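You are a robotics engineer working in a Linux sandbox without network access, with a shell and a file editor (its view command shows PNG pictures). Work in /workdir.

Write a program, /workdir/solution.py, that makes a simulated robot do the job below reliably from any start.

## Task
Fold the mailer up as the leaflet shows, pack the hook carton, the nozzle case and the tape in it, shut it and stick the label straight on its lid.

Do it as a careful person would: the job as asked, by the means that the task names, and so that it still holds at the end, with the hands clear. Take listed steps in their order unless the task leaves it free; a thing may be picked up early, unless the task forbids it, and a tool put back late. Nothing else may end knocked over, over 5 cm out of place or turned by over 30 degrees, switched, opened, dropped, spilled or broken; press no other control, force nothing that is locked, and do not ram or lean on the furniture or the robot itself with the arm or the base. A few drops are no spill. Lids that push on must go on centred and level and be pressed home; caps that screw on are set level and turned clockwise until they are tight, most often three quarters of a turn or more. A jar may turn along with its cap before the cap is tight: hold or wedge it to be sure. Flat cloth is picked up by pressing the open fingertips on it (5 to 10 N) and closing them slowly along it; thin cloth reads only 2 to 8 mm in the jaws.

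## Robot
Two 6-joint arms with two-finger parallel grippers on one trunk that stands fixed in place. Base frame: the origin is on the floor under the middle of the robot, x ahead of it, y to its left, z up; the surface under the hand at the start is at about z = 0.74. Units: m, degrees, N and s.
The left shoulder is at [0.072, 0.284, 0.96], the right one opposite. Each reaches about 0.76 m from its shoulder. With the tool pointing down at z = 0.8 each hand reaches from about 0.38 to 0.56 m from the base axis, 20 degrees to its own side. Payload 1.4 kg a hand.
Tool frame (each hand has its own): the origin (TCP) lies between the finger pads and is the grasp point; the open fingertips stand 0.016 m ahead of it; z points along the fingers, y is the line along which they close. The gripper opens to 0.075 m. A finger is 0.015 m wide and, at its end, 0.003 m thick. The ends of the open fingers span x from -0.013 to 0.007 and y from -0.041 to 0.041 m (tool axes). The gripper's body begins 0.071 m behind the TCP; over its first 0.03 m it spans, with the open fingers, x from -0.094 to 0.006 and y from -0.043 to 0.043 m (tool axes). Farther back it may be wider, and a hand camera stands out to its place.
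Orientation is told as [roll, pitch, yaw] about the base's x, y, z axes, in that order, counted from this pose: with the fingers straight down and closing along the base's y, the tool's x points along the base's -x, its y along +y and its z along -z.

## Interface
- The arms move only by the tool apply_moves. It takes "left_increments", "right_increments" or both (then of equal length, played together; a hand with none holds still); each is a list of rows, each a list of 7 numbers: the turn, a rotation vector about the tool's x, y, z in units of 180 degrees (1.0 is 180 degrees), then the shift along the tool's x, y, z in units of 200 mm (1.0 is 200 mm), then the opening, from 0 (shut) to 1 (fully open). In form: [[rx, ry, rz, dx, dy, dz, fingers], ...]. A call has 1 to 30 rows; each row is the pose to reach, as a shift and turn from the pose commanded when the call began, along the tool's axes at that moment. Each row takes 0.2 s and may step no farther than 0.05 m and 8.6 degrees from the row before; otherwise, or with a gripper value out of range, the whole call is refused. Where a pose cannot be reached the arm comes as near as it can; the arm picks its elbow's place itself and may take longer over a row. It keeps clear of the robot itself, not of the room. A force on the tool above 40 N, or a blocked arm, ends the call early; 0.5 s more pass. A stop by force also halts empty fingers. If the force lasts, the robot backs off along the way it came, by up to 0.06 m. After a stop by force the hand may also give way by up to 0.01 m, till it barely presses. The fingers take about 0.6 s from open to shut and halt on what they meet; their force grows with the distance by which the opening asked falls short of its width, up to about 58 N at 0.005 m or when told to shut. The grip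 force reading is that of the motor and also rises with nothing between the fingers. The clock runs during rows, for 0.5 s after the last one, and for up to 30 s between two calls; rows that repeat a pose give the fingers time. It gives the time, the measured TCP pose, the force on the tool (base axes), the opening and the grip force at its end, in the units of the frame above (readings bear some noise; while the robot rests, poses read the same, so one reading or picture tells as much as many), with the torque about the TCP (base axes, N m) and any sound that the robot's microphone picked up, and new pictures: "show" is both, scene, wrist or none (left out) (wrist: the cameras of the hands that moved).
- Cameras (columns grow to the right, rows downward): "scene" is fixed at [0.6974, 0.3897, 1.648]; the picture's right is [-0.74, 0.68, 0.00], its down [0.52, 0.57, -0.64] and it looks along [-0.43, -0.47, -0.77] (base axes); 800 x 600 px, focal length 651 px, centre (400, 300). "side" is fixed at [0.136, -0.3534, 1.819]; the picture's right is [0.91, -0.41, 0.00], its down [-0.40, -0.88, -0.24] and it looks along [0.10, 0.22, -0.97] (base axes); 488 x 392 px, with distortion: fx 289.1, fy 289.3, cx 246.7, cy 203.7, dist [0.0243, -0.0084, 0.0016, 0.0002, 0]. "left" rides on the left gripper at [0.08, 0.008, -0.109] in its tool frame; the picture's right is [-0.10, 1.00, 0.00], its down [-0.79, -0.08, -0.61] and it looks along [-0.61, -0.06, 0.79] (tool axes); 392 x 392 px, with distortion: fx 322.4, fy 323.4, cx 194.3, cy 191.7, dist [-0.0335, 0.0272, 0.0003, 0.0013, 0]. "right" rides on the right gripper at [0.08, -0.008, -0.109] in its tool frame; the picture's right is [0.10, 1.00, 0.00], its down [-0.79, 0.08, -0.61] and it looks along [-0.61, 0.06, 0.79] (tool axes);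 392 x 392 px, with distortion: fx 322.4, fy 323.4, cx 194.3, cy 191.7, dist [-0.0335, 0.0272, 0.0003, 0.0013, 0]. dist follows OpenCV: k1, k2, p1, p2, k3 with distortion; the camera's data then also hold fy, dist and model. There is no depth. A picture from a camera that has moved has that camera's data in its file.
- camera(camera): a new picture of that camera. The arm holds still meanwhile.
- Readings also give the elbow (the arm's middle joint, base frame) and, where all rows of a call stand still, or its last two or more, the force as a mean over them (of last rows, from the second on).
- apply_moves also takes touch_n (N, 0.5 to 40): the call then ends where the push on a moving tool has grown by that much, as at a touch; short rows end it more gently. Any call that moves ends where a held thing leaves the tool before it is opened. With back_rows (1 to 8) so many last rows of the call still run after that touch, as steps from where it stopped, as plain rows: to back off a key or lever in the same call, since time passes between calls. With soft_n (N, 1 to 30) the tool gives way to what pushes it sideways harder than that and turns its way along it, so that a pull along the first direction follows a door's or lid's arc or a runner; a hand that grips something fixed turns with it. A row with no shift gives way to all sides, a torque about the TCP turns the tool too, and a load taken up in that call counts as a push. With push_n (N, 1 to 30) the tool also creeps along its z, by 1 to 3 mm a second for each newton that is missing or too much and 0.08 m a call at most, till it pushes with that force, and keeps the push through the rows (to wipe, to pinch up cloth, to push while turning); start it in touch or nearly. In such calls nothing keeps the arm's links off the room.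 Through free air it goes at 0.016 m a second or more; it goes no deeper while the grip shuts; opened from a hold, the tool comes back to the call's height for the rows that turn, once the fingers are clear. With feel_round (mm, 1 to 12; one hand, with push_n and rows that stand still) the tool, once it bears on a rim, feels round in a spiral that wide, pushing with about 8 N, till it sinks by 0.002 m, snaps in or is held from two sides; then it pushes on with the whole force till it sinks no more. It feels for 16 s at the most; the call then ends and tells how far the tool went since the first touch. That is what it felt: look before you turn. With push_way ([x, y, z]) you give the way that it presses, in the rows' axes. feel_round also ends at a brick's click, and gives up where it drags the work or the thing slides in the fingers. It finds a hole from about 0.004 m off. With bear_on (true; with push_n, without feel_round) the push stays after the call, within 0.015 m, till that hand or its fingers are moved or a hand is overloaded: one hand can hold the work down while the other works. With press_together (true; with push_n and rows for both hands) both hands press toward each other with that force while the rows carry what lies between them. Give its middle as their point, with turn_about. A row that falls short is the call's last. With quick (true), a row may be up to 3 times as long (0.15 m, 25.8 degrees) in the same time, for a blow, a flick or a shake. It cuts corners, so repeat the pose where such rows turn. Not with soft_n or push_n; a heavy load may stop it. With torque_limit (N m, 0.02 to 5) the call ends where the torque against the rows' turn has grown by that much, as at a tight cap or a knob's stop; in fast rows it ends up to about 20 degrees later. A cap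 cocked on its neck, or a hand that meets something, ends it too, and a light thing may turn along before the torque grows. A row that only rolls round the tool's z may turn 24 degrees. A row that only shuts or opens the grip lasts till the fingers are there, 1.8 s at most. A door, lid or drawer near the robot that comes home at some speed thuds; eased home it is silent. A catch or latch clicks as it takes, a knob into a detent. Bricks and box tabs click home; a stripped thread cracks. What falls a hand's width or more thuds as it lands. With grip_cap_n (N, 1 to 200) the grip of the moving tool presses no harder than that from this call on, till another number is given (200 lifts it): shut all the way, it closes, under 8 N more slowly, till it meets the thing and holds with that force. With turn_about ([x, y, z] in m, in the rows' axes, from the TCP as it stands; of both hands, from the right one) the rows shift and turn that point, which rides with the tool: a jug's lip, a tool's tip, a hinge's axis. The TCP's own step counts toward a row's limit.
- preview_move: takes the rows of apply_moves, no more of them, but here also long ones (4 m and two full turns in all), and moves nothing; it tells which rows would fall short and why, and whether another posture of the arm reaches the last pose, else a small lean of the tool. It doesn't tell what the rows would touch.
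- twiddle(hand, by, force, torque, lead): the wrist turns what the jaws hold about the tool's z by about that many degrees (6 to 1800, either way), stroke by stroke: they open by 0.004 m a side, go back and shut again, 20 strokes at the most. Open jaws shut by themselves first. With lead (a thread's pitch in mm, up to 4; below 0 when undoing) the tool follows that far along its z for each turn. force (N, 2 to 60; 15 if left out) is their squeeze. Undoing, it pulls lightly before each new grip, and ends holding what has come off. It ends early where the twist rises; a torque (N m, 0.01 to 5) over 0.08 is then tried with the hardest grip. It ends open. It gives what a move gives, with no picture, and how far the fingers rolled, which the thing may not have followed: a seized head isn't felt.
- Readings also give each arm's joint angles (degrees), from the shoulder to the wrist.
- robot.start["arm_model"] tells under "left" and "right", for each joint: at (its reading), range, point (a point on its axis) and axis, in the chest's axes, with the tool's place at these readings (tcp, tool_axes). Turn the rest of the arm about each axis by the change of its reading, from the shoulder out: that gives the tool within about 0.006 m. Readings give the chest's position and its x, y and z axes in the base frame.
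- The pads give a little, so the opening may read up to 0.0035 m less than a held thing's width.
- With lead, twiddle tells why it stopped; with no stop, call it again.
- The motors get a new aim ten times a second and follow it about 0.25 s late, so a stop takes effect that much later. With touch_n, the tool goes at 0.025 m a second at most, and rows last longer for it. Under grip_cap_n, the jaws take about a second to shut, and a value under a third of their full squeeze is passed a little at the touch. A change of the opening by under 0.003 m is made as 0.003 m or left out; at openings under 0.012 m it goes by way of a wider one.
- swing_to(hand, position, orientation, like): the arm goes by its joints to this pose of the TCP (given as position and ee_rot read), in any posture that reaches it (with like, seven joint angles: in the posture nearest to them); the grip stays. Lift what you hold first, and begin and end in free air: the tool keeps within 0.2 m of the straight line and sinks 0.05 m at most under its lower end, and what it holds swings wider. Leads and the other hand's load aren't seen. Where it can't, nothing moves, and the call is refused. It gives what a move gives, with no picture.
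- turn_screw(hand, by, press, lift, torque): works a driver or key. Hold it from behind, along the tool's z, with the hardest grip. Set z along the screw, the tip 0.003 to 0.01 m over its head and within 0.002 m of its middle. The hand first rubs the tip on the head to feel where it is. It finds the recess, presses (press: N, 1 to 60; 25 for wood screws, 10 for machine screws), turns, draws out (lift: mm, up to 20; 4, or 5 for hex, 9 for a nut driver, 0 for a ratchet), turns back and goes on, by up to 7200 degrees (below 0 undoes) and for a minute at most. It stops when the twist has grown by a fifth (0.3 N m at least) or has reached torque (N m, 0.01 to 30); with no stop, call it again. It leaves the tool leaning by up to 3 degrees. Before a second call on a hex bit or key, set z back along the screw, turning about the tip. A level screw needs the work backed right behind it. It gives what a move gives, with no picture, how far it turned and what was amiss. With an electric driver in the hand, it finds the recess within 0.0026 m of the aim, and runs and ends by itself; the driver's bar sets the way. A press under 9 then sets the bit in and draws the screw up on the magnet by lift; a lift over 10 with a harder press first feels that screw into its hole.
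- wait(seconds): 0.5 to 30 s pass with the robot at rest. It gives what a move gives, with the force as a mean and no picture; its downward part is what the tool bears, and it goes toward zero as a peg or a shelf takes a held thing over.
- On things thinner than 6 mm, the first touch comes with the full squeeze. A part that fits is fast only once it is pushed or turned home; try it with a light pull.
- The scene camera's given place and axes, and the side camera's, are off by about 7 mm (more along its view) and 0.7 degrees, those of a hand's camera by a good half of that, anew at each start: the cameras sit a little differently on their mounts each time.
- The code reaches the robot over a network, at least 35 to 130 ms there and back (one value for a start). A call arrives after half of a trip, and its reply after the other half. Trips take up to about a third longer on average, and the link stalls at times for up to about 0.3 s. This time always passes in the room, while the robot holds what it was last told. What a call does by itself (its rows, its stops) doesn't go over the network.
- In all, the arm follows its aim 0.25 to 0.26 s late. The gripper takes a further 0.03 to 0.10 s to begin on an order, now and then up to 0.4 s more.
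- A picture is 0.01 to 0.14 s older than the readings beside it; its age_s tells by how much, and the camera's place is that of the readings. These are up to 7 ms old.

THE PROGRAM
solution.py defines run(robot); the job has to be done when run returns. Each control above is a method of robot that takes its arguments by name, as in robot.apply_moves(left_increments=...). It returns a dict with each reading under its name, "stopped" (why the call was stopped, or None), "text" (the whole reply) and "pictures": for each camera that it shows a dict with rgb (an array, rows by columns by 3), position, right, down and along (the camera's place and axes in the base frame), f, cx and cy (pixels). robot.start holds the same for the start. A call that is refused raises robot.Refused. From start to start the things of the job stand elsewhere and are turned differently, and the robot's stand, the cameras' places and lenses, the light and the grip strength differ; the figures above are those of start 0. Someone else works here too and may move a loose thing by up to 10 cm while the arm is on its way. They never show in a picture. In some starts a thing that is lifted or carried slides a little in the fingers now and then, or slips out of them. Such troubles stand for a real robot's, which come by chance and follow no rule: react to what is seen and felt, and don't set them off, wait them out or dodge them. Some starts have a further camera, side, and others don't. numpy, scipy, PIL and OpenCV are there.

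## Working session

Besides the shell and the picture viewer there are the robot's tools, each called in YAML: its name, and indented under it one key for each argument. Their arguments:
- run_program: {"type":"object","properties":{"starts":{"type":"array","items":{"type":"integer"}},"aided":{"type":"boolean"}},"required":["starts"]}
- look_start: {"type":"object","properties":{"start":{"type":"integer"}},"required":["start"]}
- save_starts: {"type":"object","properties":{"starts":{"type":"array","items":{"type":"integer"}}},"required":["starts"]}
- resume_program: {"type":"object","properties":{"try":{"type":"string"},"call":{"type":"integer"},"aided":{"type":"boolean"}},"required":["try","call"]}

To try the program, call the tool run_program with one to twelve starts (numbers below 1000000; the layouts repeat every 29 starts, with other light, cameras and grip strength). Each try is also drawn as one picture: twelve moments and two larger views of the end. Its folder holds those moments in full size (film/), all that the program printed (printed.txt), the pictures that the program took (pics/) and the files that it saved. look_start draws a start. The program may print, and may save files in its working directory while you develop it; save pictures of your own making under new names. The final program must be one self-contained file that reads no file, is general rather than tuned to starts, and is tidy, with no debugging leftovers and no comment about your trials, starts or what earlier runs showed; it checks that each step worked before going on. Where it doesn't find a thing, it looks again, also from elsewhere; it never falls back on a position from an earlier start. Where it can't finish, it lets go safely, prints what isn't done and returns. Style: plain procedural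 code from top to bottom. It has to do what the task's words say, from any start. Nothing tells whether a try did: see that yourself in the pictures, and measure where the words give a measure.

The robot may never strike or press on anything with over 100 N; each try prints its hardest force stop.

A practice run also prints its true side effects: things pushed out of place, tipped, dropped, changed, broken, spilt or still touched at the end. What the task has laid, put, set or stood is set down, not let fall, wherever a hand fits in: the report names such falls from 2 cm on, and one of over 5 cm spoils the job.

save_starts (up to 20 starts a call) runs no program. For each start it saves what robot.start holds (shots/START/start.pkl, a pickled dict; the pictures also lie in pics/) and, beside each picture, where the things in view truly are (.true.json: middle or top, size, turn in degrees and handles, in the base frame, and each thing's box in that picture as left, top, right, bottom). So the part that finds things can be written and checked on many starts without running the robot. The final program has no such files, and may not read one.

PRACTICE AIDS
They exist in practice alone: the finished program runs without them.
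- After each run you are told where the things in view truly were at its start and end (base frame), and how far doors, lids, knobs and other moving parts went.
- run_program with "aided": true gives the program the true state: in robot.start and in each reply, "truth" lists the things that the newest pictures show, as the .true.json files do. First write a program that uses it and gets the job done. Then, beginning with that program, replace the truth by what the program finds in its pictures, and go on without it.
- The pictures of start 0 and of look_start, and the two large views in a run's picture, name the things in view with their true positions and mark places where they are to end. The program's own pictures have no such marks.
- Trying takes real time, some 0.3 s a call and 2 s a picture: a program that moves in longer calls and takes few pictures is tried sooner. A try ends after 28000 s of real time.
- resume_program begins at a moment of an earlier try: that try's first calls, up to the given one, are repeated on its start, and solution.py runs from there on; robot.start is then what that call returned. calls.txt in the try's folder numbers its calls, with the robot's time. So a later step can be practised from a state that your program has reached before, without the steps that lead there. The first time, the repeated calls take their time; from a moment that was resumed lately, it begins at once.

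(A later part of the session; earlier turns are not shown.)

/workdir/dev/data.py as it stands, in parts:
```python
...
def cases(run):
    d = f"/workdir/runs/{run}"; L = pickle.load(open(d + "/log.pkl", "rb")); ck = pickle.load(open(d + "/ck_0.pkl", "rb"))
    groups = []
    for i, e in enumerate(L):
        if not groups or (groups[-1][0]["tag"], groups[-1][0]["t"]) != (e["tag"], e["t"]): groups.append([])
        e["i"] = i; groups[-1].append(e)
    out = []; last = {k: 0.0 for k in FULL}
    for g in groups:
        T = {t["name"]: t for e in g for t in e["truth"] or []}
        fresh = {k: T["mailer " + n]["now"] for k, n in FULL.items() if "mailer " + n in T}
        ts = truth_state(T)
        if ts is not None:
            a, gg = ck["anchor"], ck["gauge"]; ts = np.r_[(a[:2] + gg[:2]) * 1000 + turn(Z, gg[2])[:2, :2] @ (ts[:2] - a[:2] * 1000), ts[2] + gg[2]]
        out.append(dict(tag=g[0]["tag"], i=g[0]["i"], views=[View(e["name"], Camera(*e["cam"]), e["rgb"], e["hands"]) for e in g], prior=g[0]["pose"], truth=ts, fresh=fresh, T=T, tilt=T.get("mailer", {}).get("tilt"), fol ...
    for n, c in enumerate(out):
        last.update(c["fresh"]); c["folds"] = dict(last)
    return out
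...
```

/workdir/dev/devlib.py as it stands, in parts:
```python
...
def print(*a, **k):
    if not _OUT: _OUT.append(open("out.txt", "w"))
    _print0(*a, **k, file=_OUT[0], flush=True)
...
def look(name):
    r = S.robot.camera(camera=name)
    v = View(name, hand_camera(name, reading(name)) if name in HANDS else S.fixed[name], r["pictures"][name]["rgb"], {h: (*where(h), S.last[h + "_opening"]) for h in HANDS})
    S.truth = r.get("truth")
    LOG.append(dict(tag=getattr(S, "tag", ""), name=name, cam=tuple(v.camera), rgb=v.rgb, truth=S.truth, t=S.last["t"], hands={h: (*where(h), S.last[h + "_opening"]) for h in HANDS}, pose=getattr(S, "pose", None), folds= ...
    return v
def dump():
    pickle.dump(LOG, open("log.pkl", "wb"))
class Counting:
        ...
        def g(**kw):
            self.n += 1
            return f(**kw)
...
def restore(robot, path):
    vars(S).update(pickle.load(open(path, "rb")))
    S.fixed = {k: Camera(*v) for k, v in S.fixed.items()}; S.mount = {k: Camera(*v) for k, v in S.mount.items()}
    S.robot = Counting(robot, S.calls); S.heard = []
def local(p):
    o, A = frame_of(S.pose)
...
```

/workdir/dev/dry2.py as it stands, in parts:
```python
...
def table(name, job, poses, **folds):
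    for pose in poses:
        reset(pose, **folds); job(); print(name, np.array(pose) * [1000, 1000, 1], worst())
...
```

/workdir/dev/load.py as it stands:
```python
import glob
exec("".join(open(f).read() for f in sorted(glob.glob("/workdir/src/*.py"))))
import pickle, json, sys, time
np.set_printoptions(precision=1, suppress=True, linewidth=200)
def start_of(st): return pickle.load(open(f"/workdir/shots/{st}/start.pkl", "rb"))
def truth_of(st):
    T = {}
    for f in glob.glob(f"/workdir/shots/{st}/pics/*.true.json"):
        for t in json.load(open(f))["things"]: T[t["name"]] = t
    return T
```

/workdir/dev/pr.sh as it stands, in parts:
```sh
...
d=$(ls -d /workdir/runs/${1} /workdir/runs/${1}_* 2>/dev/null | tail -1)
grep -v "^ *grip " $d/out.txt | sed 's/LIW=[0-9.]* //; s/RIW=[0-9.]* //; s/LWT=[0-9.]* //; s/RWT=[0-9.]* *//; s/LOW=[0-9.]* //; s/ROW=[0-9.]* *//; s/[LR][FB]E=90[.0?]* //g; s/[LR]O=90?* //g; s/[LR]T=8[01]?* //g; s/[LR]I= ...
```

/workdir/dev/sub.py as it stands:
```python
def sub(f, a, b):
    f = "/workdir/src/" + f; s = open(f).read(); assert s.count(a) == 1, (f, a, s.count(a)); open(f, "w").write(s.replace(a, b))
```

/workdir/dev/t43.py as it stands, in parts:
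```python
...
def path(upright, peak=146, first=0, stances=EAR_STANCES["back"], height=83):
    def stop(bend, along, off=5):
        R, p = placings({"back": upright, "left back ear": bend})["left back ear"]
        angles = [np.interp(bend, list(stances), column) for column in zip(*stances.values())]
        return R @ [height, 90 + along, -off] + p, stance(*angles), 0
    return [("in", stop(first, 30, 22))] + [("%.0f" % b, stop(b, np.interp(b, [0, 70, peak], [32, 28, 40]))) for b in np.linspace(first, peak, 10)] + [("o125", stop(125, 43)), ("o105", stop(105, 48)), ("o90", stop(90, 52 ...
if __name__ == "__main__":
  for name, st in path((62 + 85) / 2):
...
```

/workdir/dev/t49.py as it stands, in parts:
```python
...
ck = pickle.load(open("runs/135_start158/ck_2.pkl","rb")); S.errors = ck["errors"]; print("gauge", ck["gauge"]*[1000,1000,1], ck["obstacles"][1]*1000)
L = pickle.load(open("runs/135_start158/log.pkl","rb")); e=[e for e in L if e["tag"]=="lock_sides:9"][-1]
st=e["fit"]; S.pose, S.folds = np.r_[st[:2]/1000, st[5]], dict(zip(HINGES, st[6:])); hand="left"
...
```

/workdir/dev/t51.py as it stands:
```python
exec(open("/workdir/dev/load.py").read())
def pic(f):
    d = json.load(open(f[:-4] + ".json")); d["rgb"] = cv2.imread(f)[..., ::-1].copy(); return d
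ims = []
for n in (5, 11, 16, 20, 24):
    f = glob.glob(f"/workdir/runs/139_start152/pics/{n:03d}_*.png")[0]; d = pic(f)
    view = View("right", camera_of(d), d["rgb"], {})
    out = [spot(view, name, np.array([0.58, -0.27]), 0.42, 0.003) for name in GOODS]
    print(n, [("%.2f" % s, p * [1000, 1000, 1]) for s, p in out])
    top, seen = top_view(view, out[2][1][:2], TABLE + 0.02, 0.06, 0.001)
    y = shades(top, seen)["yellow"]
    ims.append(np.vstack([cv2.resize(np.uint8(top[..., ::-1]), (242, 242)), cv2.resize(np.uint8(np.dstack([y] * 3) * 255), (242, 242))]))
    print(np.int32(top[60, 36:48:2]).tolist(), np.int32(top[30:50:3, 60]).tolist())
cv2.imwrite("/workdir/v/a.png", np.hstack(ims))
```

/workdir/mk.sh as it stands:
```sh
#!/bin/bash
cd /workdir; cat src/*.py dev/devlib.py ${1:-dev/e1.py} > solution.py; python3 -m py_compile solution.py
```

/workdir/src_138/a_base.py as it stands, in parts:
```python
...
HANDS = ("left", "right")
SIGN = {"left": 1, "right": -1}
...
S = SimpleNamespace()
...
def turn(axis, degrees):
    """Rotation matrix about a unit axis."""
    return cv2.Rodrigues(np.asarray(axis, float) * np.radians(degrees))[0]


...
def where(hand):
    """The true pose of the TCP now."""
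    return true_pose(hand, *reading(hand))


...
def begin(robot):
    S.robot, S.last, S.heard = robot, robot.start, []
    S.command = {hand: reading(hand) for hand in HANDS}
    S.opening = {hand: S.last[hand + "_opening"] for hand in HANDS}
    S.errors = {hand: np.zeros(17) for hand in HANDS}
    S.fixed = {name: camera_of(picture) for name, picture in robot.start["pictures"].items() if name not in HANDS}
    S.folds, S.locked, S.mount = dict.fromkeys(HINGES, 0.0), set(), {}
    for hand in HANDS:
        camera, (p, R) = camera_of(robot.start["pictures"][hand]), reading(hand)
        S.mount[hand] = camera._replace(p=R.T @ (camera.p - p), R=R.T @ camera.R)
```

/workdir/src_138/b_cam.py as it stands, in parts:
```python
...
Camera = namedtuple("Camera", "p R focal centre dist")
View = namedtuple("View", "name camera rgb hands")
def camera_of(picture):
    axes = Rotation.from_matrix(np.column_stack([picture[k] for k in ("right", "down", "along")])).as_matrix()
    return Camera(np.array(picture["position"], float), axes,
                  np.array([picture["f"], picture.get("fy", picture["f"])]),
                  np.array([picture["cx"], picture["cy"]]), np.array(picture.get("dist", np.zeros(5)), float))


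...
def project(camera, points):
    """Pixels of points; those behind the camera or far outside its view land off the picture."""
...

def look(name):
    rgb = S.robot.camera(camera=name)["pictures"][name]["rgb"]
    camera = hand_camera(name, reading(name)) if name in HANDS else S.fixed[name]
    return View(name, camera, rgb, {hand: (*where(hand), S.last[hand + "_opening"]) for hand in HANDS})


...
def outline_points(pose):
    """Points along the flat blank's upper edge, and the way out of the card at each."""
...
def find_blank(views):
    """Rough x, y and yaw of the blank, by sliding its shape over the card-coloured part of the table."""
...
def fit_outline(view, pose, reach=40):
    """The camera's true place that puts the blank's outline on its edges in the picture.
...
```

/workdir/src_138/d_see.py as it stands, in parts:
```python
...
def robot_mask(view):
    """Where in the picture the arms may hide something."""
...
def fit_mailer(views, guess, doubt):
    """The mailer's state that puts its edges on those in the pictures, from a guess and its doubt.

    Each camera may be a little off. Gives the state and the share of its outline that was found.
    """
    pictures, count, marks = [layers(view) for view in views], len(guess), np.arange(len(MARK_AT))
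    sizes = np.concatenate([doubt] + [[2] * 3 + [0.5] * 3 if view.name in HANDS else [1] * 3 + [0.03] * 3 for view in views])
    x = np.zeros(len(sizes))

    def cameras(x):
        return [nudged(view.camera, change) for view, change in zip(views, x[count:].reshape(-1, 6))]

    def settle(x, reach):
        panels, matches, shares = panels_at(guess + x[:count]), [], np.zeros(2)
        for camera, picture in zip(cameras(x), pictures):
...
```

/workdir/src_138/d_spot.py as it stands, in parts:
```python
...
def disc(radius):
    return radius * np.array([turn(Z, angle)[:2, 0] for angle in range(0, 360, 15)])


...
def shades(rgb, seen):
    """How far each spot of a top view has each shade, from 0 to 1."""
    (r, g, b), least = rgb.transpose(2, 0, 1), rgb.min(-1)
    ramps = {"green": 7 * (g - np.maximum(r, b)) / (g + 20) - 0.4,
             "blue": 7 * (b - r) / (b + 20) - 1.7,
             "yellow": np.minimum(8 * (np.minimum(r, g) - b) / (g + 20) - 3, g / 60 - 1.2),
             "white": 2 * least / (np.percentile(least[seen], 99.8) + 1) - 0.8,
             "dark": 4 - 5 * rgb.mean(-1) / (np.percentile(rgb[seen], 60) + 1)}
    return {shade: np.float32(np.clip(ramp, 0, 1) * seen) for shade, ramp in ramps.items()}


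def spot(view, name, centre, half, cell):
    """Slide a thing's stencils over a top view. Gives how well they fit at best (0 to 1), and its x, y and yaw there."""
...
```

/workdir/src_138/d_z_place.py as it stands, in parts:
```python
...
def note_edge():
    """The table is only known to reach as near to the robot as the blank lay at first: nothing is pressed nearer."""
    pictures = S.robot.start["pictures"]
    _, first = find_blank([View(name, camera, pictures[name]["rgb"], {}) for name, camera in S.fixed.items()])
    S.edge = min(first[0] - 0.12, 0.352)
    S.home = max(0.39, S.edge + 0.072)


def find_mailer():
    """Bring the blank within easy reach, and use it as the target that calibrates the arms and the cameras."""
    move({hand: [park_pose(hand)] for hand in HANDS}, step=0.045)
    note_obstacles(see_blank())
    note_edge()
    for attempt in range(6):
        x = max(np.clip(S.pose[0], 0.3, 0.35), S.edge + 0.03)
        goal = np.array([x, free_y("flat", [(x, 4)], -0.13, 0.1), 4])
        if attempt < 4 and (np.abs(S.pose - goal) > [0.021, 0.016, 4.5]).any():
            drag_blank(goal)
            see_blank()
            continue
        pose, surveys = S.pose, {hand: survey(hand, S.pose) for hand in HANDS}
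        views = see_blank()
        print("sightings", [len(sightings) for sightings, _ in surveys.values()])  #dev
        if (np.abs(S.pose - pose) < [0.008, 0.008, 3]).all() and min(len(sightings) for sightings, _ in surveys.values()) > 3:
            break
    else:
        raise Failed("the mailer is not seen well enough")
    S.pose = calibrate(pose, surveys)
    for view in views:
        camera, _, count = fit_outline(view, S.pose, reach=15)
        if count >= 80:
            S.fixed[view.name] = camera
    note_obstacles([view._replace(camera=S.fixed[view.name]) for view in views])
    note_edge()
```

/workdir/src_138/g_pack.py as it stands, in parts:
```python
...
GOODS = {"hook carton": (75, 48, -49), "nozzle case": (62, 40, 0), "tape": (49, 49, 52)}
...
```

save_starts:
  starts: [1080,1081,1082,1083,1084,1085,1086,1087,1088,1089,1090,1091,1092,1093,1094,1095,1096,1097,152,153]

```text
shots/1080: start.pkl, pics/000_scene.true.json, pics/000_right.true.json, pics/000_left.true.json, pics/000_side.true.json
shots/1081: start.pkl, pics/000_scene.true.json, pics/000_right.true.json, pics/000_left.true.json, pics/000_side.true.json
shots/1082: start.pkl, pics/000_scene.true.json, pics/000_right.true.json, pics/000_left.true.json, pics/000_side.true.json
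shots/1083: start.pkl, pics/000_scene.true.json, pics/000_right.true.json, pics/000_left.true.json, pics/000_side.true.json
shots/1084: start.pkl, pics/000_scene.true.json, pics/000_right.true.json, pics/000_left.true.json, pics/000_side.true.json
shots/1085: start.pkl, pics/000_scene.true.json, pics/000_right.true.json, pics/000_left.true.json, pics/000_side.true.json
shots/1086: start.pkl, pics/000_scene.true.json, pics/000_right.true.json, pics/000_left.true.json, pics/000_side.true.json
shots/1087: start.pkl, pics/000_scene.true.json, pics/000_right.true.json, pics/000_left.true.json, pics/000_side.true.json
shots/1088: start.pkl, pics/000_scene.true.json, pics/000_right.true.json, pics/000_left.true.json, pics/000_side.true.json
shots/1089: start.pkl, pics/000_scene.true.json, pics/000_right.true.json, pics/000_left.true.json, pics/000_side.true.json
shots/1090: start.pkl, pics/000_scene.true.json, pics/000_right.true.json, pics/000_left.true.json, pics/000_side.true.json
shots/1091: start.pkl, pics/000_scene.true.json, pics/000_right.true.json, pics/000_left.true.json, pics/000_side.true.json
shots/1092: start.pkl, pics/000_scene.true.json, pics/000_right.true.json, pics/000_left.true.json, pics/000_side.true.json
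shots/1093: start.pkl, pics/000_scene.true.json, pics/000_right.true.json, pics/000_left.true.json, pics/000_side.true.json
shots/1094: start.pkl, pics/000_scene.true.json, pics/000_right.true.json, pics/000_left.true.json, pics/000_side.true.json
shots/1095: start.pkl, pics/000_scene.true.json, pics/000_right.true.json, pics/000_left.true.json, pics/000_side.true.json
shots/1096: start.pkl, pics/000_scene.true.json, pics/000_right.true.json, pics/000_left.true.json, pics/000_side.true.json
shots/1097: start.pkl, pics/000_scene.true.json, pics/000_right.true.json, pics/000_left.true.json, pics/000_side.true.json
shots/152: start.pkl, pics/000_scene.true.json, pics/000_right.true.json, pics/000_left.true.json, pics/000_side.true.json
shots/153: start.pkl, pics/000_scene.true.json, pics/000_right.true.json, pics/000_left.true.json, pics/000_side.true.json
```

```bash
cd /workdir && cat > dev/t52.py <<'EOF'
exec(open("/workdir/dev/load.py").read())
import os
class R0: pass
def start_views(st):
    r = R0(); r.start = start_of(st); begin(r)
    hands = {h: (*where(h), S.last[h + "_opening"]) for h in HANDS}
    return [View(n, camera_of(p), p["rgb"], hands) for n, p in r.start["pictures"].items()]
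STARTS = sorted(int(s) for s in os.listdir("/workdir/shots"))
def true_pose_of(T):
    if "mailer" in T: return np.r_[T["mailer"]["centre"][:2], T["mailer"]["yaw"] + 90]
if __name__ == "__main__":
    rows = []
    for st in STARTS:
        T = truth_of(st); pose = true_pose_of(T)
        if pose is None: continue
        pts, nrm = outline_points(pose); n = len(pts) - 32
        for v in start_views(st):
            m = robot_mask(v); out = []
            for d in (-0.02, 0.03):
                q = np.int32(project(v.camera, (pts + d * nrm)[pts[:, 0] > 0.4])); ok = (q >= 0).all(1) & (q < v.rgb.shape[1::-1]).all(1); q = q[ok]; q = q[~m[q[:, 1], q[:, 0]]]
                out.append(np.median(v.rgb[q[:, 1], q[:, 0]], 0) if len(q) > 30 else [np.nan] * 3)
            rows.append((st, ("scene", "side", "left", "right").index(v.name), *out[0], *out[1]))
    R = np.array(rows, float); np.save("/workdir/v/colours.npy", R)
    for c, name in enumerate(("scene", "side", "left", "right")):
        r = R[(R[:, 1] == c) & ~np.isnan(R).any(1)]; card, table = r[:, 2:5], r[:, 5:8]
        f = lambda x: " ".join("%.2f" % y if abs(y) < 5 else "%.0f" % y for y in np.percentile(x, [0, 2, 10, 50, 90, 98, 100]))
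        print(name, len(r), "\n card light", f(card.mean(1)), "\n table light", f(table.mean(1)), "\n card ratio", f((card[:, 0] - card[:, 2]) / (card.mean(1) + 10)), "\n table ratio", f((table[:, 0] - table[:, 2]) / (table.mean(1) + 10)))
        print(" dimmest", r[card.mean(1).argsort()[:6], 0], "bluest", r[((card[:, 0] - card[:, 2]) / (card.mean(1) + 10)).argsort()[:6], 0], "warmest", r[(-(table[:, 0] - table[:, 2]) / (table.mean(1) + 10)).argsort()[:6], 0], "brightest", r[(-card.mean(1)).argsort()[:6], 0])
    print(R[(R[:, 0] == 153) | (R[:, 0] == 152)])
EOF
python3 dev/t52.py
```

```text
scene 129 
 card light 100 101 123 156 187 205 209 
 table light 99 102 124 161 192 216 225 
 card ratio -0.04 0.17 0.35 0.46 0.55 0.58 0.62 
 table ratio -0.14 -0.13 -0.07 0.03 0.13 0.19 0.28
 dimmest [1029. 1000. 1010.   27. 1022. 1086.] bluest [1003. 1047.  152. 1096. 1064. 1072.] warmest [   1. 1066. 1095. 1001. 1063. 1093.] brightest [1017. 1087. 1078. 1093. 1065. 1020.]
side 127 
 card light 78 87 112 153 181 195 202 
 table light 76 89 115 158 185 208 211 
 card ratio 0.29 0.31 0.37 0.47 0.56 0.61 0.63 
 table ratio -0.14 -0.13 -0.06 0.02 0.13 0.17 0.18
 dimmest [  27. 1010. 1029.  153. 1086. 1075.] bluest [  14. 1010.   15. 1072. 1006. 1089.] warmest [1002. 1052. 1012. 1076. 1040. 1034.] brightest [1096. 1020. 1078. 1036. 1059.    0.]
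left 113 
 card light 131 136 146 169 197 210 217 
 table light 117 136 149 174 208 216 223 
 card ratio -0.08 0.05 0.24 0.43 0.51 0.59 0.66 
 table ratio -0.12 -0.11 -0.06 0.04 0.14 0.31 0.44
 dimmest [1067. 1071. 1073. 1007. 1061. 1010.] bluest [1044. 1092. 1005. 1073. 1015. 1090.] warmest [1045. 1024. 1016. 1014.    1. 1043.] brightest [1092. 1074. 1050.   25. 1040. 1045.]
right 39 
 card light 142 144 152 173 212 219 223 
 table light 143 147 156 178 216 225 227 
 card ratio 0.13 0.23 0.31 0.43 0.50 0.55 0.59 
 table ratio -0.13 -0.12 -0.06 0.03 0.15 0.30 0.30
 dimmest [1010. 1088. 1022. 1091.    2. 1097.] bluest [1006.   15. 1088. 1074. 1089.   11.] warmest [1079. 1050. 1001. 1045. 1043.   14.] brightest [1074. 1059. 1039. 1023. 1056. 1052.]
[[152.    0.  178.  167.  149.  179.  169.  161. ]
 [152.    3.    nan   nan   nan   nan   nan   nan]
 [152.    2.  254.  198.  140.    nan   nan   nan]
 [152.    1.  200.  157.  109.  170.  161.  151. ]
 [153.    0.  147.  125.5  95.5 121.  128.5 134. ]
 [153.    3.    nan   nan   nan   nan   nan   nan]
 [153.    2.  188.  160.  124.  159.  162.  166. ]
 [153.    1.  104.   91.   70.   85.   93.   97.5]]
```

```bash
cd /workdir && cat > dev/t53.py <<'EOF'
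exec(open("/workdir/dev/load.py").read())
RUNS = sorted(d for d in glob.glob("/workdir/runs/1[234]*_start*") if int(d.split("/")[-1][:3]) in (128, 129, 130, 135, 140))
def view_of(e): return View(e["name"], Camera(*e["cam"]), e["rgb"], e["hands"])
if __name__ == "__main__":
  out = {}
  for run in RUNS:
    try: L = pickle.load(open(run + "/log.pkl", "rb")); ck = pickle.load(open(run + "/ck_0.pkl", "rb"))
    except Exception as e: continue
    first = [e for e in L if e["tag"] == ""]; line = ""
    for name in ck["fixed"]:
        e = [e for e in first if e["name"] == name and np.allclose(e["cam"][0], [x for x in first if x["name"] == name][0]["cam"][0])]
        moved = np.linalg.norm(ck["fixed"][name][0] - e[0]["cam"][0]) * 1000
        counts = [fit_outline(view_of(x), ck["pose"], reach=15)[2] for x in e[-2:]]
        line += " | %s %s moved %.0f count %s" % (name, np.round(e[0]["cam"][0], 2).tolist(), moved, counts[-1])
    sh = [float(x) for x in re.findall(r"sh ([\d.]+)", open(run + "/out.txt").read())]
    print(run.split("/")[-1].replace("_start", "/"), line, "sh min %.2f med %.2f" % (min(sh), np.median(sh)) if sh else "")
EOF
python3 dev/t53.py
```

```text
128/44  | scene [0.27, 0.58, 1.5] moved 26 count 188 | side [0.62, 1.14, 2.0] moved 38 count 257 sh min 0.89 med 0.96
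128/45  | scene [0.31, 0.68, 1.53] moved 17 count 153 | side [0.63, 1.19, 2.12] moved 16 count 216 sh min 0.89 med 0.98
128/46  | scene [-0.38, 0.87, 1.58] moved 23 count 212 | side [-0.15, 1.43, 1.78] moved 15 count 257 sh min 0.90 med 0.97
128/47  | scene [-0.1, 0.91, 2.25] moved 14 count 131 sh min 0.80 med 0.96
128/48  | scene [0.27, 0.76, 1.41] moved 21 count 212 | side [0.73, 1.27, 1.93] moved 21 count 240 sh min 0.85 med 0.97
128/49  | scene [0.49, 0.75, 1.36] moved 14 count 236 | side [0.05, 0.02, 2.15] moved 9 count 308 sh min 0.85 med 0.96
128/51  | scene [0.44, 1.52, 1.84] moved 14 count 214 | side [-0.5, 0.96, 2.04] moved 18 count 132 sh min 0.91 med 0.97
128/52  | scene [0.51, 0.57, 1.65] moved 17 count 238 | side [-0.01, -0.49, 1.65] moved 13 count 199 sh min 0.91 med 0.97
128/53  | scene [-0.05, 1.04, 1.57] moved 14 count 232 sh min 0.90 med 0.98
128/69  | scene [0.26, 0.8, 1.49] moved 33 count 188 | side [0.21, 1.4, 1.94] moved 42 count 203 sh min 0.76 med 0.94
128/72  | scene [0.48, 0.7, 1.6] moved 23 count 229 | side [-0.39, 0.89, 2.13] moved 14 count 112 sh min 0.90 med 0.97
130/117  | scene [0.08, -0.55, 1.73] moved 9 count 174 | side [0.2, 0.4, 1.73] moved 5 count 245 sh min 0.87 med 0.96
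130/118  | scene [0.58, 0.56, 1.5] moved 3 count 332 | side [0.01, 0.62, 1.34] moved 8 count 186 sh min 0.87 med 0.97
130/123  | scene [0.25, 0.66, 1.56] moved 14 count 152 | side [0.6, 1.24, 2.06] moved 10 count 219 sh min 0.81 med 0.97
130/126  | scene [0.81, 0.33, 1.7] moved 19 count 257 | side [0.16, 0.44, 1.65] moved 7 count 242 sh min 0.27 med 0.98
130/129  | scene [0.05, 0.92, 1.54] moved 9 count 179 | side [0.47, 1.09, 2.06] moved 6 count 214 sh min 0.89 med 0.95
130/137  | scene [0.65, 0.61, 1.5] moved 12 count 314 sh min 0.79 med 0.95
130/141  | scene [0.36, 0.79, 1.47] moved 32 count 121 | side [0.78, 1.01, 2.25] moved 39 count 220 sh min 0.86 med 0.90
130/142  | scene [0.18, 0.5, 1.69] moved 14 count 183 sh min 0.86 med 0.97
130/143  | scene [0.25, 0.69, 1.6] moved 23 count 184 sh min 0.76 med 0.94
130/67  | scene [0.12, 1.06, 1.6] moved 19 count 176 sh min 0.82 med 0.97
135/155  | scene [0.04, 0.62, 1.38] moved 20 count 268 | side [0.64, 0.57, 1.58] moved 9 count 271 sh min 0.93 med 0.98
135/156  | scene [0.25, 0.67, 1.63] moved 41 count 192 sh min 0.89 med 0.98
135/158  | scene [0.64, -0.59, 1.62] moved 14 count 262 | side [0.29, -0.06, 1.8] moved 19 count 261 sh min 0.91 med 0.97
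135/159  | scene [0.72, 0.51, 1.71] moved 6 count 280 sh min 0.92 med 0.97
135/160  | scene [0.66, 0.66, 1.36] moved 35 count 309 | side [-0.05, 0.9, 1.54] moved 35 count 196 sh min 0.80 med 0.96
135/161  | scene [0.42, 0.74, 1.49] moved 16 count 202 sh min 0.91 med 0.97
135/162  | scene [-0.62, 1.08, 1.85] moved 18 count 188 | side [-0.17, 0.62, 1.45] moved 17 count 192 sh min 0.89 med 0.97
135/163  | scene [0.88, 0.66, 1.41] moved 11 count 308 | side [-0.37, 1.22, 1.8] moved 7 count 163 sh min 0.87 med 0.97
135/164  | scene [0.2, 0.59, 1.6] moved 21 count 203 | side [0.77, 0.68, 1.91] moved 15 count 308 sh min 0.93 med 0.97
135/165  | scene [0.72, 1.24, 1.92] moved 0 count 0 | side [0.17, -0.34, 1.76] moved 9 count 306 sh min 0.83 med 0.95
135/170  | scene [0.28, 0.83, 1.4] moved 38 count 187 | side [0.73, 1.22, 2.07] moved 45 count 248 sh min 0.85 med 0.97
135/173  | scene [0.7, 0.63, 1.54] moved 18 count 331 sh min 0.90 med 0.97
140/145  | scene [0.74, 0.94, 1.57] moved 14 count 292 | side [0.21, -0.32, 1.84] moved 11 count 270 sh min 0.92 med 0.97
140/153  | scene [0.17, 0.65, 1.49] moved 0 count 0 | side [0.5, 1.15, 2.11] moved 0 count 38 sh min 0.66 med 0.70
```

```bash
cd /workdir && cat > dev/t54.py <<'EOF'
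__name__ = "x"; exec(open("/workdir/dev/t53.py").read())
# a compact test set: every logged view in which a good or the label is searched for, with its true place in the program's frame
cases = []
for run in RUNS:
    try: L = pickle.load(open(run + "/log.pkl", "rb")); ck = pickle.load(open(run + "/ck_0.pkl", "rb")); m, g = ck["anchor"], ck["gauge"]
    except Exception as e: continue
    n = {}
    for e in L:
        T = {t["name"]: t for t in e["truth"] or []}
        for name in GOODS:
            t = T.get(name)
            if not t or e["name"] == "left": continue
            p = m[:2] + g[:2] + turn(Z, g[2])[:2, :2] @ (np.array(t["centre"][:2]) - m[:2])
            v = view_of(e); q = np.int32(project(v.camera, np.r_[p, 0.76] + np.array([[0.03, 0, 0], [-0.03, 0, 0], [0, 0.03, 0], [0, -0.03, 0], [0, 0, 0]])))
            if not ((q >= 0).all() and (q < v.rgb.shape[1::-1]).all()) or robot_mask(v)[q[:, 1], q[:, 0]].any(): continue
            inside = t["centre"][1] > -0.24
            if inside and not e["tag"].startswith("seen_inside") or t["centre"][2] > 0.757: continue
            key = (name, e["name"], inside, e["tag"] == "")
            if n.get(key, 0) >= (3 if e["name"] == "right" else 1): continue
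            if not inside and e["tag"] != "" and e["name"] == "right" and not e["tag"].startswith(("seen_inside", "lock_sides")): continue
            n[key] = n.get(key, 0) + 1
            cases.append(dict(run=run.split("/")[-1], what=name, inside=inside, raw=e["tag"] == "", place=np.r_[p, t["yaw"] + g[2]], e={k: e[k] for k in ("name", "cam", "rgb", "hands", "tag")}))
pickle.dump(cases, open("/workdir/v/goods.pkl", "wb")); print(len(cases))
cols = []
for c in cases:
    if c["what"] == "tape" and not c["raw"]:
        v = view_of(c["e"]); q = np.int32(project(v.camera, np.c_[disc(20) / 1000 + c["place"][:2], np.full(24, 0.761)]) + 0.5)
        px = v.rgb[q[:, 1], q[:, 0]].astype(float); px = px[np.argsort(px[:, 1] - px[:, 2])[12:]]
        cols.append((v.name == "right", c["inside"], *np.median(px, 0)))
cols = np.array(cols)
for wrist in (0, 1):
    for inside in (0, 1):
        c = cols[(cols[:, 0] == wrist) & (cols[:, 1] == inside)][:, 2:]; r, g, b = c.T
        f = lambda x: " ".join("%.2f" % y if abs(y) < 5 else "%.0f" % y for y in np.percentile(x, [0, 5, 25, 50, 75, 95, 100]))
        print("wrist", wrist, "inside", inside, len(c), "\n g", f(g), "\n (g-b)/(g+20)", f((np.minimum(r, g) - b) / (g + 20)), "\n (r-g)/(g+20)", f((r - g) / (g + 20)))
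R = np.load("/workdir/v/colours.npy"); R = R[~np.isnan(R[:, 2])]; r, g, b = R[:, 2:5].T
print("card\n g", f(g), "\n (g-b)", f((g - b) / (g + 20)), "\n (r-g)", f((r - g) / (g + 20)), "\n both", f((2 * g - r - b) / (g + 20)))
EOF
python3 dev/t54.py
```

```text
634
wrist 0 inside 0 50 
 g 52 132 173 191 210 223 235 
 (g-b)/(g+20) 0.41 0.43 0.48 0.54 0.58 0.63 0.66 
 (r-g)/(g+20) 0.08 0.11 0.14 0.17 0.19 0.22 0.27
wrist 0 inside 1 21 
 g 42 83 102 112 134 159 192 
 (g-b)/(g+20) 0.28 0.29 0.44 0.58 0.68 0.73 0.79 
 (r-g)/(g+20) 0.17 0.18 0.21 0.23 0.25 0.29 0.34
wrist 1 inside 0 50 
 g 50 79 150 194 218 253 254 
 (g-b)/(g+20) 0.16 0.21 0.46 0.55 0.65 0.68 0.70 
 (r-g)/(g+20) 0.00 0.01 0.11 0.16 0.21 0.27 0.29
wrist 1 inside 1 6 
 g 144 149 165 170 234 255 255 
 (g-b)/(g+20) 0.50 0.50 0.54 0.65 0.66 0.67 0.67 
 (r-g)/(g+20) 0.00 0.00 0.06 0.23 0.24 0.25 0.25
card
 g 79 117 147 165 181 206 232 
 (g-b) -0.02 0.16 0.22 0.24 0.26 0.29 0.32 
 (r-g) -0.06 0.08 0.15 0.18 0.21 0.26 0.33 
 both -0.04 0.01 0.04 0.06 0.08 0.11 0.22
```

```bash
cd /workdir && cat > dev/t55.py <<'EOF'
__name__ = "x"; exec(open("/workdir/dev/t52.py").read())
R = np.load("/workdir/v/colours.npy"); R = R[~np.isnan(R).any(1)]
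f = lambda x: " ".join("%.2f" % y if abs(y) < 5 else "%.0f" % y for y in np.percentile(x, [0, 2, 10, 50, 90, 98, 100]))
P = {}
for st in STARTS:
    for n, p in start_of(st)["pictures"].items(): P[st, ("scene", "side", "left", "right").index(n)] = np.float32(p["rgb"][::4, ::4]).reshape(-1, 3)
for group, cams in (("fixed", (0, 1)), ("wrist", (2, 3))):
  r = R[np.isin(R[:, 1], cams)]; card, table = r[:, 2:5], r[:, 5:8]
  good = (card[:, 0] - card[:, 2]) / (card.mean(1) + 10) - (table[:, 0] - table[:, 2]) / (table.mean(1) + 10) > 0.3; r, card, table = r[good], card[good], table[good]
  print(group, "table log r/b", f(np.log(table[:, 0] / table[:, 2])), "card light", f(card.mean(1)))
  for q in (15, 25, 35):
    est, lev = [], []
    for row in r:
        px = P[int(row[0]), int(row[1])]; px = px[(px.min(1) > 40) & (px.max(1) < 250)]; w = np.log(px[:, 0] / px[:, 2]); c = np.percentile(w, q)
        est.append(c); cp = px[w > c + 0.25].mean(1); lev.append(np.percentile(cp, [60, 75, 90]) if len(cp) else [np.nan] * 3)
    print(" q", q, "residual", f(np.log(table[:, 0] / table[:, 2]) - est))
    if q == 25:
        for k in range(3): print("   card/level", f(card.mean(1) / np.array(lev)[:, k]))
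EOF
python3 dev/t55.py
```

```text
fixed table log r/b -0.16 -0.14 -0.07 0.02 0.13 0.19 0.23 card light 78 92 117 155 183 202 209
 q 15 residual -0.02 -0.01 0.01 0.03 0.06 0.08 0.16
 q 25 residual -0.04 -0.02 -0.00 0.01 0.04 0.07 0.13
   card/level 0.95 1.00 1.04 1.16 1.54 1.81 2.06
   card/level 0.88 0.97 0.99 1.05 1.23 1.51 1.68
   card/level 0.83 0.91 0.94 0.98 1.06 1.13 1.26
 q 35 residual -0.06 -0.04 -0.02 0.00 0.03 0.06 0.12
wrist table log r/b -0.14 -0.12 -0.06 0.03 0.14 0.18 0.22 card light 131 137 145 169 201 214 223
 q 15 residual -0.01 -0.01 0.00 0.02 0.08 0.12 0.19
 q 25 residual -0.09 -0.05 -0.02 0.01 0.07 0.11 0.15
   card/level 0.95 0.96 1.01 1.09 1.18 1.25 1.29
   card/level 0.92 0.94 0.98 1.04 1.12 1.16 1.21
   card/level 0.88 0.89 0.93 0.99 1.06 1.10 1.11
 q 35 residual -0.46 -0.24 -0.08 -0.01 0.05 0.08 0.14
```

```bash
cd /workdir && python3 - <<'EOF'
import sys; sys.path.insert(0,'dev')
from sub import sub
sub('b_cam.py', '''def look(name):
    rgb = S.robot.camera(camera=name)["pictures"][name]["rgb"]
''', '''def balanced(rgb):
    """A bluish or dim picture lifted to good light, going by its grey and its card-coloured parts."""
    spots = np.float32(rgb[::4, ::4]).reshape(-1, 3)
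    warmth = np.log((spots[:, 0] + 5) / (spots[:, 2] + 5))
    grey = np.percentile(warmth, 20)
    card = np.percentile(np.append(spots[warmth > grey + 0.25].mean(1), 160), 90)
    return np.float32(rgb * np.exp(min(grey, 0) * np.array([-0.5, 0, 0.5])) * np.clip(160 / card, 1, 2))


def look(name):
    rgb = balanced(S.robot.camera(camera=name)["pictures"][name]["rgb"])
''')
sub('d_z_place.py', 'View(name, camera, pictures[name]["rgb"], {})', 'View(name, camera, balanced(pictures[name]["rgb"]), {})')
sub('d_z_place.py', '''            S.fixed[view.name] = camera
''', '''            S.fixed[view.name], S.play[view.name] = camera, (1, 0.03)
''')
sub('a_base.py', '''    S.folds, S.locked, S.mount =''', '''    S.play = {name: (2, 0.5) if name in HANDS else (12, 1.2) for name in robot.start["pictures"]}
    S.folds, S.locked, S.mount =''')
sub('d_see.py', '''    Each camera may be a little off. Gives''', '''    Each camera may be off by its play (mm, degrees). Gives''')
sub('d_see.py', '''[[2] * 3 + [0.5] * 3 if view.name in HANDS else [1] * 3 + [0.03] * 3 for view in views])''', '''[np.repeat(S.play[view.name], 3) for view in views])''')
sub('d_spot.py', '''np.minimum(8 * (np.minimum(r, g) - b) / (g + 20) - 3, g / 60 - 1.2),''', '''np.minimum(7 * (g - b - 0.7 * np.abs(r - g)) / (g + 20) - 1.4, g / 60 - 1.2),''')
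s = open('dev/devlib.py').read()
s = s.replace('S.fixed[name], r["pictures"][name]["rgb"], {h:', 'S.fixed[name], balanced(r["pictures"][name]["rgb"]), {h:').replace('cam=tuple(v.camera), rgb=v.rgb,', 'cam=tuple(v.camera), rgb=r["pictures"][name]["rgb"],')
s = s.replace('''    S.robot = Counting(robot, S.calls); S.heard = []''', '''    S.robot = Counting(robot, S.calls); S.heard = []
    if not hasattr(S, "play"): S.play = {n: (2, 0.5) if n in HANDS else (1, 0.03) for n in (*HANDS, *S.fixed)}''')
open('dev/devlib.py', 'w').write(s)
EOF
cat > dev/t56.py <<'EOF'
__name__ = "x"; exec(open("/workdir/dev/t53.py").read())
C = pickle.load(open("/workdir/v/goods.pkl", "rb")); new_shades = shades
old = {}; exec("".join(open(f).read() for f in sorted(glob.glob("/workdir/src_138/*.py"))), old)
rows = []
for c in C:
    if len(sys.argv) > 1 and c["what"] != sys.argv[1]: continue
    v = view_of(c["e"]); out = []
    for fn, vv in ((old["spot"], v), (spot, v._replace(rgb=balanced(v.rgb)))):
        s, p = fn(vv, c["what"], c["place"], 0.09, 0.002)
        out += [s, np.linalg.norm((p - c["place"])[:2]) * 1000 if p is not None else 99]
    rows.append((list(GOODS).index(c["what"]), v.name == "right", c["inside"], c["raw"], *out))
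    if out[2] < out[0] - 0.15 or (out[3] > out[1] + 3 and out[2] > 0.3): print(c["run"], c["what"], v.name, c["e"]["tag"], np.round(out, 2).tolist())
R = np.array(rows, float); f = lambda x: " ".join("%.2f" % y for y in np.percentile(x, [0, 10, 50, 90]))
for k in np.unique(R[:, :4], axis=0):
    r = R[(R[:, :4] == k).all(1)]
    print(list(GOODS)[int(k[0])], "wrist %d inside %d raw %d" % tuple(k[1:]), len(r), "| score", f(r[:, 4]), "->", f(r[:, 6]), "| err %.1f -> %.1f" % (np.median(r[:, 5]), np.median(r[:, 7])))
EOF
python3 dev/t56.py; sed -i 's/d\["rgb"\], {})/balanced(d["rgb"]), {})/' dev/t51.py; python3 dev/t51.py | grep -v "^\[\["
```

```text
128_start51 tape side  [0.38, 10.2, 0.72, 16.49]
130_start67 tape right  [0.35, 16.97, 0.72, 23.41]
hook carton wrist 0 inside 0 raw 0 49 | score 0.15 0.74 0.81 0.86 -> 0.09 0.73 0.80 0.86 | err 2.0 -> 2.0
hook carton wrist 0 inside 0 raw 1 40 | score 0.71 0.76 0.82 0.86 -> 0.71 0.75 0.81 0.86 | err 15.6 -> 15.6
hook carton wrist 0 inside 1 raw 0 22 | score 0.00 0.00 0.25 0.80 -> 0.00 0.00 0.24 0.80 | err 18.0 -> 18.0
hook carton wrist 1 inside 0 raw 0 35 | score 0.00 0.83 0.87 0.90 -> 0.00 0.82 0.86 0.89 | err 2.8 -> 2.8
hook carton wrist 1 inside 0 raw 1 10 | score 0.80 0.80 0.86 0.89 -> 0.78 0.79 0.87 0.90 | err 16.9 -> 16.9
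hook carton wrist 1 inside 1 raw 0 66 | score 0.58 0.65 0.78 0.84 -> 0.58 0.66 0.78 0.83 | err 2.8 -> 2.8
nozzle case wrist 0 inside 0 raw 0 52 | score 0.53 0.70 0.80 0.88 -> 0.55 0.69 0.79 0.86 | err 2.0 -> 2.0
nozzle case wrist 0 inside 0 raw 1 42 | score 0.62 0.69 0.80 0.88 -> 0.64 0.69 0.80 0.86 | err 15.4 -> 15.4
nozzle case wrist 0 inside 1 raw 0 23 | score 0.00 0.10 0.49 0.64 -> 0.00 0.13 0.48 0.64 | err 2.0 -> 2.0
nozzle case wrist 1 inside 0 raw 0 63 | score 0.66 0.81 0.87 0.90 -> 0.66 0.81 0.87 0.90 | err 4.5 -> 4.5
nozzle case wrist 1 inside 0 raw 1 10 | score 0.81 0.84 0.87 0.90 -> 0.82 0.82 0.86 0.89 | err 18.0 -> 18.0
nozzle case wrist 1 inside 1 raw 0 47 | score 0.76 0.82 0.84 0.89 -> 0.77 0.82 0.85 0.89 | err 2.0 -> 2.0
tape wrist 0 inside 0 raw 0 50 | score 0.28 0.51 0.72 0.86 -> 0.58 0.70 0.83 0.90 | err 2.8 -> 2.0
tape wrist 0 inside 0 raw 1 38 | score 0.38 0.50 0.75 0.88 -> 0.58 0.70 0.83 0.91 | err 15.4 -> 16.1
tape wrist 0 inside 1 raw 0 21 | score 0.00 0.00 0.20 0.49 -> 0.00 0.05 0.44 0.78 | err 0.0 -> 0.0
tape wrist 1 inside 0 raw 0 50 | score 0.00 0.60 0.80 0.87 -> 0.00 0.78 0.84 0.89 | err 6.2 -> 5.8
tape wrist 1 inside 0 raw 1 10 | score 0.35 0.45 0.81 0.83 -> 0.72 0.74 0.85 0.89 | err 19.4 -> 21.6
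tape wrist 1 inside 1 raw 0 6 | score 0.29 0.40 0.59 0.69 -> 0.31 0.41 0.69 0.90 | err 2.8 -> 2.8
5 [('0.83', array([ 499., -375.,  105.])), ('0.71', array([ 571., -360.,   95.])), ('0.62', array([ 643., -345.,    0.]))]
11 [('0.84', array([ 499., -375.,  105.])), ('0.72', array([ 571., -360.,   95.])), ('0.67', array([ 640., -345.,    0.]))]
16 [('0.85', array([ 499., -378.,  105.])), ('0.73', array([ 571., -363.,   95.])), ('0.68', array([ 640., -348.,    0.]))]
20 [('0.90', array([ 502., -372.,  105.])), ('0.79', array([ 574., -357.,   90.])), ('0.76', array([ 649., -342.,    0.]))]
24 [('0.83', array([ 508., -384.,  105.])), ('0.80', array([ 580., -366.,   95.])), ('0.65', array([ 649., -351.,    0.]))]
```

```bash
cd /workdir && cat > dev/t57.py <<'EOF'
__name__ = "x"; exec(open("/workdir/dev/t52.py").read())
part = int(sys.argv[1]); out = []
for st in STARTS[part::2]:
    T = truth_of(st); views = [v._replace(rgb=balanced(v.rgb)) for v in start_views(st)]; fixed = [v for v in views if v.name not in HANDS]
    tp = true_pose_of(T); s, p = find_blank(fixed)
    if tp is not None and (s < 0.5 * len(fixed) or (np.abs(p - tp) > [0.03, 0.03, 4]).any()): print(st, "blank %.2f" % s, (p - tp) * [1000, 1000, 1])
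    for name in (*GOODS, "label"):
        if name not in T: continue
        sgn, cell, enough = (1, 0.005, 0.65) if name == "label" else (-1, 0.003, 0.5)
        for v in views:
            if v.name in HANDS and SIGN[v.name] != sgn: continue
            s, p = spot(v, name, np.array([0.58, 0.27 * sgn]), 0.42, cell)
            err = 0 if p is None else np.linalg.norm(p[:2] - T[name]["centre"][:2]) * 1000
            out.append((st, name, v.name, s, err))
            if err > 50 and s > enough - 0.15: print(st, name, v.name, "%.2f err %.0f" % (s, err))
pickle.dump(out, open("/workdir/v/spots%d.pkl" % part, "wb"))
EOF
(OMP_NUM_THREADS=1 python3 dev/t57.py 0 > v/o0.txt 2>&1 &  OMP_NUM_THREADS=1 python3 dev/t57.py 1 > v/o1.txt 2>&1; wait); cat v/o0.txt v/o1.txt
```

```text
0 label side 0.51 err 205
8 label scene 0.55 err 525
12 label side 0.52 err 496
1017 label side 0.53 err 226
1021 label side 0.58 err 638
1027 label side 0.56 err 491
1031 hook carton right 0.59 err 247
1053 hook carton right 0.39 err 259
1081 label scene 0.54 err 525
1085 label left 0.51 err 327
1093 hook carton right 0.41 err 52
1095 blank 1.75 [ -9. -34.   1.]
1095 tape scene 0.84 err 52
1 blank 2.09 [-3. 30.  1.]
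21 label side 0.52 err 503
1002 hook carton right 0.53 err 234
1002 label left 0.53 err 149
1020 hook carton right 0.37 err 58
1024 hook carton right 0.46 err 246
1060 label left 0.53 err 149
1062 label scene 0.53 err 640
1082 hook carton right 0.44 err 241
```

```bash
cd /workdir && cat > dev/t58.py <<'EOF'
__name__ = "x"; exec(open("/workdir/dev/t52.py").read())
ims = []
for st in (1031, 1002, 1024, 1082):
    v = [v for v in start_views(st) if v.name == "right"][0]; T = truth_of(st)
    s0 = spot(v, "hook carton", np.array([0.58, -0.27]), 0.42, 0.003)[0]
    s, p = spot(v._replace(rgb=balanced(v.rgb)), "hook carton", np.array([0.58, -0.27]), 0.42, 0.003); print(st, "%.2f %.2f" % (s0, s), p * [1000, 1000, 1], T["hook carton"]["centre"])
    im = np.ascontiguousarray(v.rgb[..., ::-1]); cv2.circle(im, np.int32(project(v.camera, np.r_[p[:2], 0.76])).tolist(), 20, (0, 0, 255), 1); ims.append(cv2.resize(im[::-1, ::-1], (320, 320)))
cv2.imwrite("/workdir/v/a.png", np.hstack(ims))
R = pickle.load(open("/workdir/v/spots0.pkl", "rb")) + pickle.load(open("/workdir/v/spots1.pkl", "rb"))
for name in (*GOODS, "label"):
    best = {}
    for st, n, cam, s, err in R:
        if n == name and cam not in HANDS and err < 50: best[st] = max(best.get(st, 0), s)
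    print(name, len(best), np.round(np.percentile(list(best.values()), [0, 2, 5, 10, 50]), 2).tolist())
EOF
python3 dev/t58.py
```

```text
1031 0.55 0.59 [ 310. -438.   95.] [0.502, -0.283, 0.752]
1002 0.52 0.53 [ 319. -429.  100.] [0.502, -0.283, 0.752]
1024 0.45 0.46 [ 325. -444.   90.] [0.54, -0.325, 0.752]
1082 0.44 0.44 [ 331. -444.   85.] [0.54, -0.325, 0.752]
hook carton 127 [0.0, 0.0, 0.1, 0.63, 0.82]
nozzle case 128 [0.2, 0.41, 0.55, 0.63, 0.8]
tape 126 [0.21, 0.43, 0.54, 0.65, 0.83]
label 129 [0.76, 0.8, 0.83, 0.83, 0.87]
```

View /workdir/v/a.png

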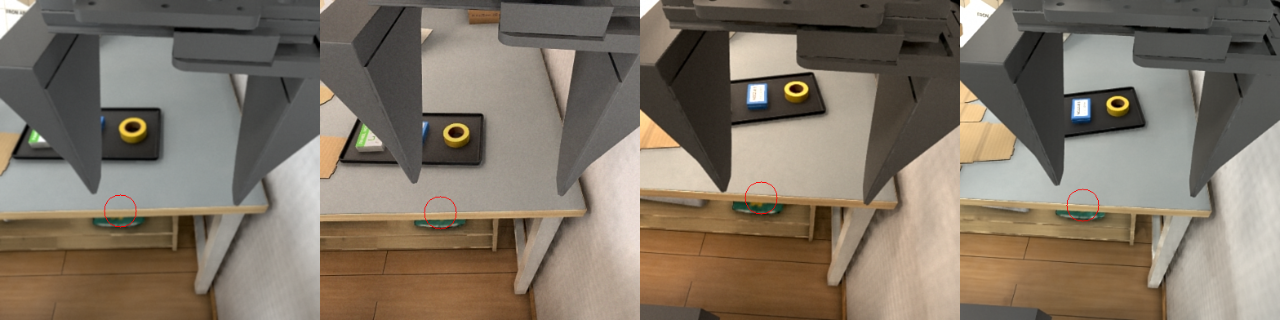

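```bash
cd /workdir && python3 - <<'EOF'
import sys; sys.path.insert(0,'dev')
from sub import sub
sub('d_spot.py', '7 * (g - np.maximum(r, b)) / (g + 20) - 0.4', '7 * (g - np.maximum(r, 1.2 * b)) / (g + 20) - 0.4')
EOF
python3 dev/t58.py | head -4; python3 dev/t56.py "hook carton"
cat > dev/t59.py <<'EOF'
__name__ = "x"; exec(open("/workdir/dev/t53.py").read())
for run in RUNS[int(sys.argv[1])::2]:
    try: L = pickle.load(open(run + "/log.pkl", "rb")); ck = pickle.load(open(run + "/ck_0.pkl", "rb"))
    except Exception as e: continue
    first = [e for e in L if e["tag"] == ""]; line = ""
    for name in ck["fixed"]:
        e = [e for e in first if e["name"] == name and np.allclose(e["cam"][0], [x for x in first if x["name"] == name][0]["cam"][0])]
        v = view_of(e[-1]); a, b = (fit_outline(x, ck["pose"], reach=15) for x in (v, v._replace(rgb=balanced(v.rgb))))
        q = np.array([[0.35, 0, 0.74], [0.5, -0.1, 0.85]]); d = np.abs(project(a[0], q) - project(b[0], q)).max()
        line += " | %s %d -> %d (%.1f px)" % (name, a[2], b[2], d)
    print(run.split("/")[-1].replace("_start", "/"), line)
EOF
(OMP_NUM_THREADS=1 python3 dev/t59.py 0 > v/o0.txt 2>&1 &  OMP_NUM_THREADS=1 python3 dev/t59.py 1 > v/o1.txt 2>&1; wait); cat v/o0.txt v/o1.txt
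```

```text
1031 0.22 0.25 [ 316. -438.   95.] [0.502, -0.283, 0.752]
1002 0.21 0.21 [ 325. -429.  100.] [0.502, -0.283, 0.752]
1024 0.33 0.34 [ 328. -444.   85.] [0.54, -0.325, 0.752]
1082 0.14 0.14 [ 337. -438.  100.] [0.54, -0.325, 0.752]
128_start52 hook carton side take_ear:7 [0.15, 20.0, 0.0, 99.0]
hook carton wrist 0 inside 0 raw 0 49 | score 0.15 0.74 0.81 0.86 -> 0.00 0.74 0.81 0.86 | err 2.0 -> 2.0
hook carton wrist 0 inside 0 raw 1 40 | score 0.71 0.76 0.82 0.86 -> 0.72 0.76 0.81 0.86 | err 15.6 -> 15.6
hook carton wrist 0 inside 1 raw 0 22 | score 0.00 0.00 0.25 0.80 -> 0.00 0.00 0.24 0.80 | err 18.0 -> 17.0
hook carton wrist 1 inside 0 raw 0 35 | score 0.00 0.83 0.87 0.90 -> 0.00 0.81 0.85 0.87 | err 2.8 -> 2.8
hook carton wrist 1 inside 0 raw 1 10 | score 0.80 0.80 0.86 0.89 -> 0.78 0.79 0.87 0.89 | err 16.9 -> 16.9
hook carton wrist 1 inside 1 raw 0 66 | score 0.58 0.65 0.78 0.84 -> 0.58 0.65 0.78 0.83 | err 2.8 -> 2.8
128/44  | scene 188 -> 188 (0.2 px) | side 257 -> 257 (0.0 px)
128/46  | scene 212 -> 215 (0.0 px) | side 257 -> 259 (0.0 px)
128/48  | scene 212 -> 212 (0.0 px) | side 240 -> 239 (0.0 px)
128/51  | scene 214 -> 217 (0.1 px) | side 132 -> 132 (0.0 px)
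128/53  | scene 232 -> 232 (0.0 px)
128/69  | scene 188 -> 205 (0.0 px) | side 203 -> 219 (0.0 px)
130/117  | scene 174 -> 175 (0.1 px) | side 245 -> 245 (0.0 px)
130/123  | scene 152 -> 152 (0.0 px) | side 219 -> 235 (0.1 px)
130/129  | scene 179 -> 187 (0.2 px) | side 214 -> 225 (0.1 px)
130/141  | scene 121 -> 123 (0.1 px) | side 220 -> 220 (0.0 px)
130/143  | scene 184 -> 186 (0.1 px)
135/155  | scene 268 -> 278 (0.0 px) | side 271 -> 271 (0.0 px)
135/158  | scene 262 -> 262 (0.0 px) | side 261 -> 260 (0.0 px)
135/160  | scene 309 -> 310 (0.0 px) | side 196 -> 209 (0.1 px)
135/162  | scene 188 -> 188 (0.0 px) | side 192 -> 194 (0.1 px)
135/164  | scene 203 -> 203 (0.0 px) | side 308 -> 308 (0.0 px)
135/170  | scene 187 -> 187 (0.0 px) | side 248 -> 248 (0.0 px)
140/145  | scene 292 -> 292 (0.0 px) | side 270 -> 270 (0.0 px)
128/45  | scene 153 -> 154 (0.0 px) | side 216 -> 231 (0.0 px)
128/47  | scene 131 -> 198 (0.1 px)
128/49  | scene 236 -> 237 (0.0 px) | side 308 -> 308 (0.0 px)
128/52  | scene 238 -> 238 (0.0 px) | side 199 -> 201 (0.1 px)
128/72  | scene 229 -> 243 (0.0 px) | side 112 -> 114 (0.0 px)
130/118  | scene 332 -> 332 (0.0 px) | side 186 -> 212 (0.2 px)
130/126  | scene 257 -> 257 (0.0 px) | side 242 -> 242 (0.0 px)
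130/137  | scene 314 -> 338 (0.3 px)
130/142  | scene 183 -> 183 (0.0 px)
130/67  | scene 176 -> 184 (0.1 px)
135/156  | scene 192 -> 193 (0.0 px)
135/159  | scene 280 -> 280 (0.0 px)
135/161  | scene 202 -> 202 (0.0 px)
135/163  | scene 308 -> 313 (0.0 px) | side 163 -> 164 (0.0 px)
135/165  | scene 0 -> 264 (5.5 px) | side 306 -> 308 (0.0 px)
135/173  | scene 331 -> 331 (0.0 px)
140/153  | scene 0 -> 88 (9.5 px) | side 38 -> 223 (0.3 px)
```

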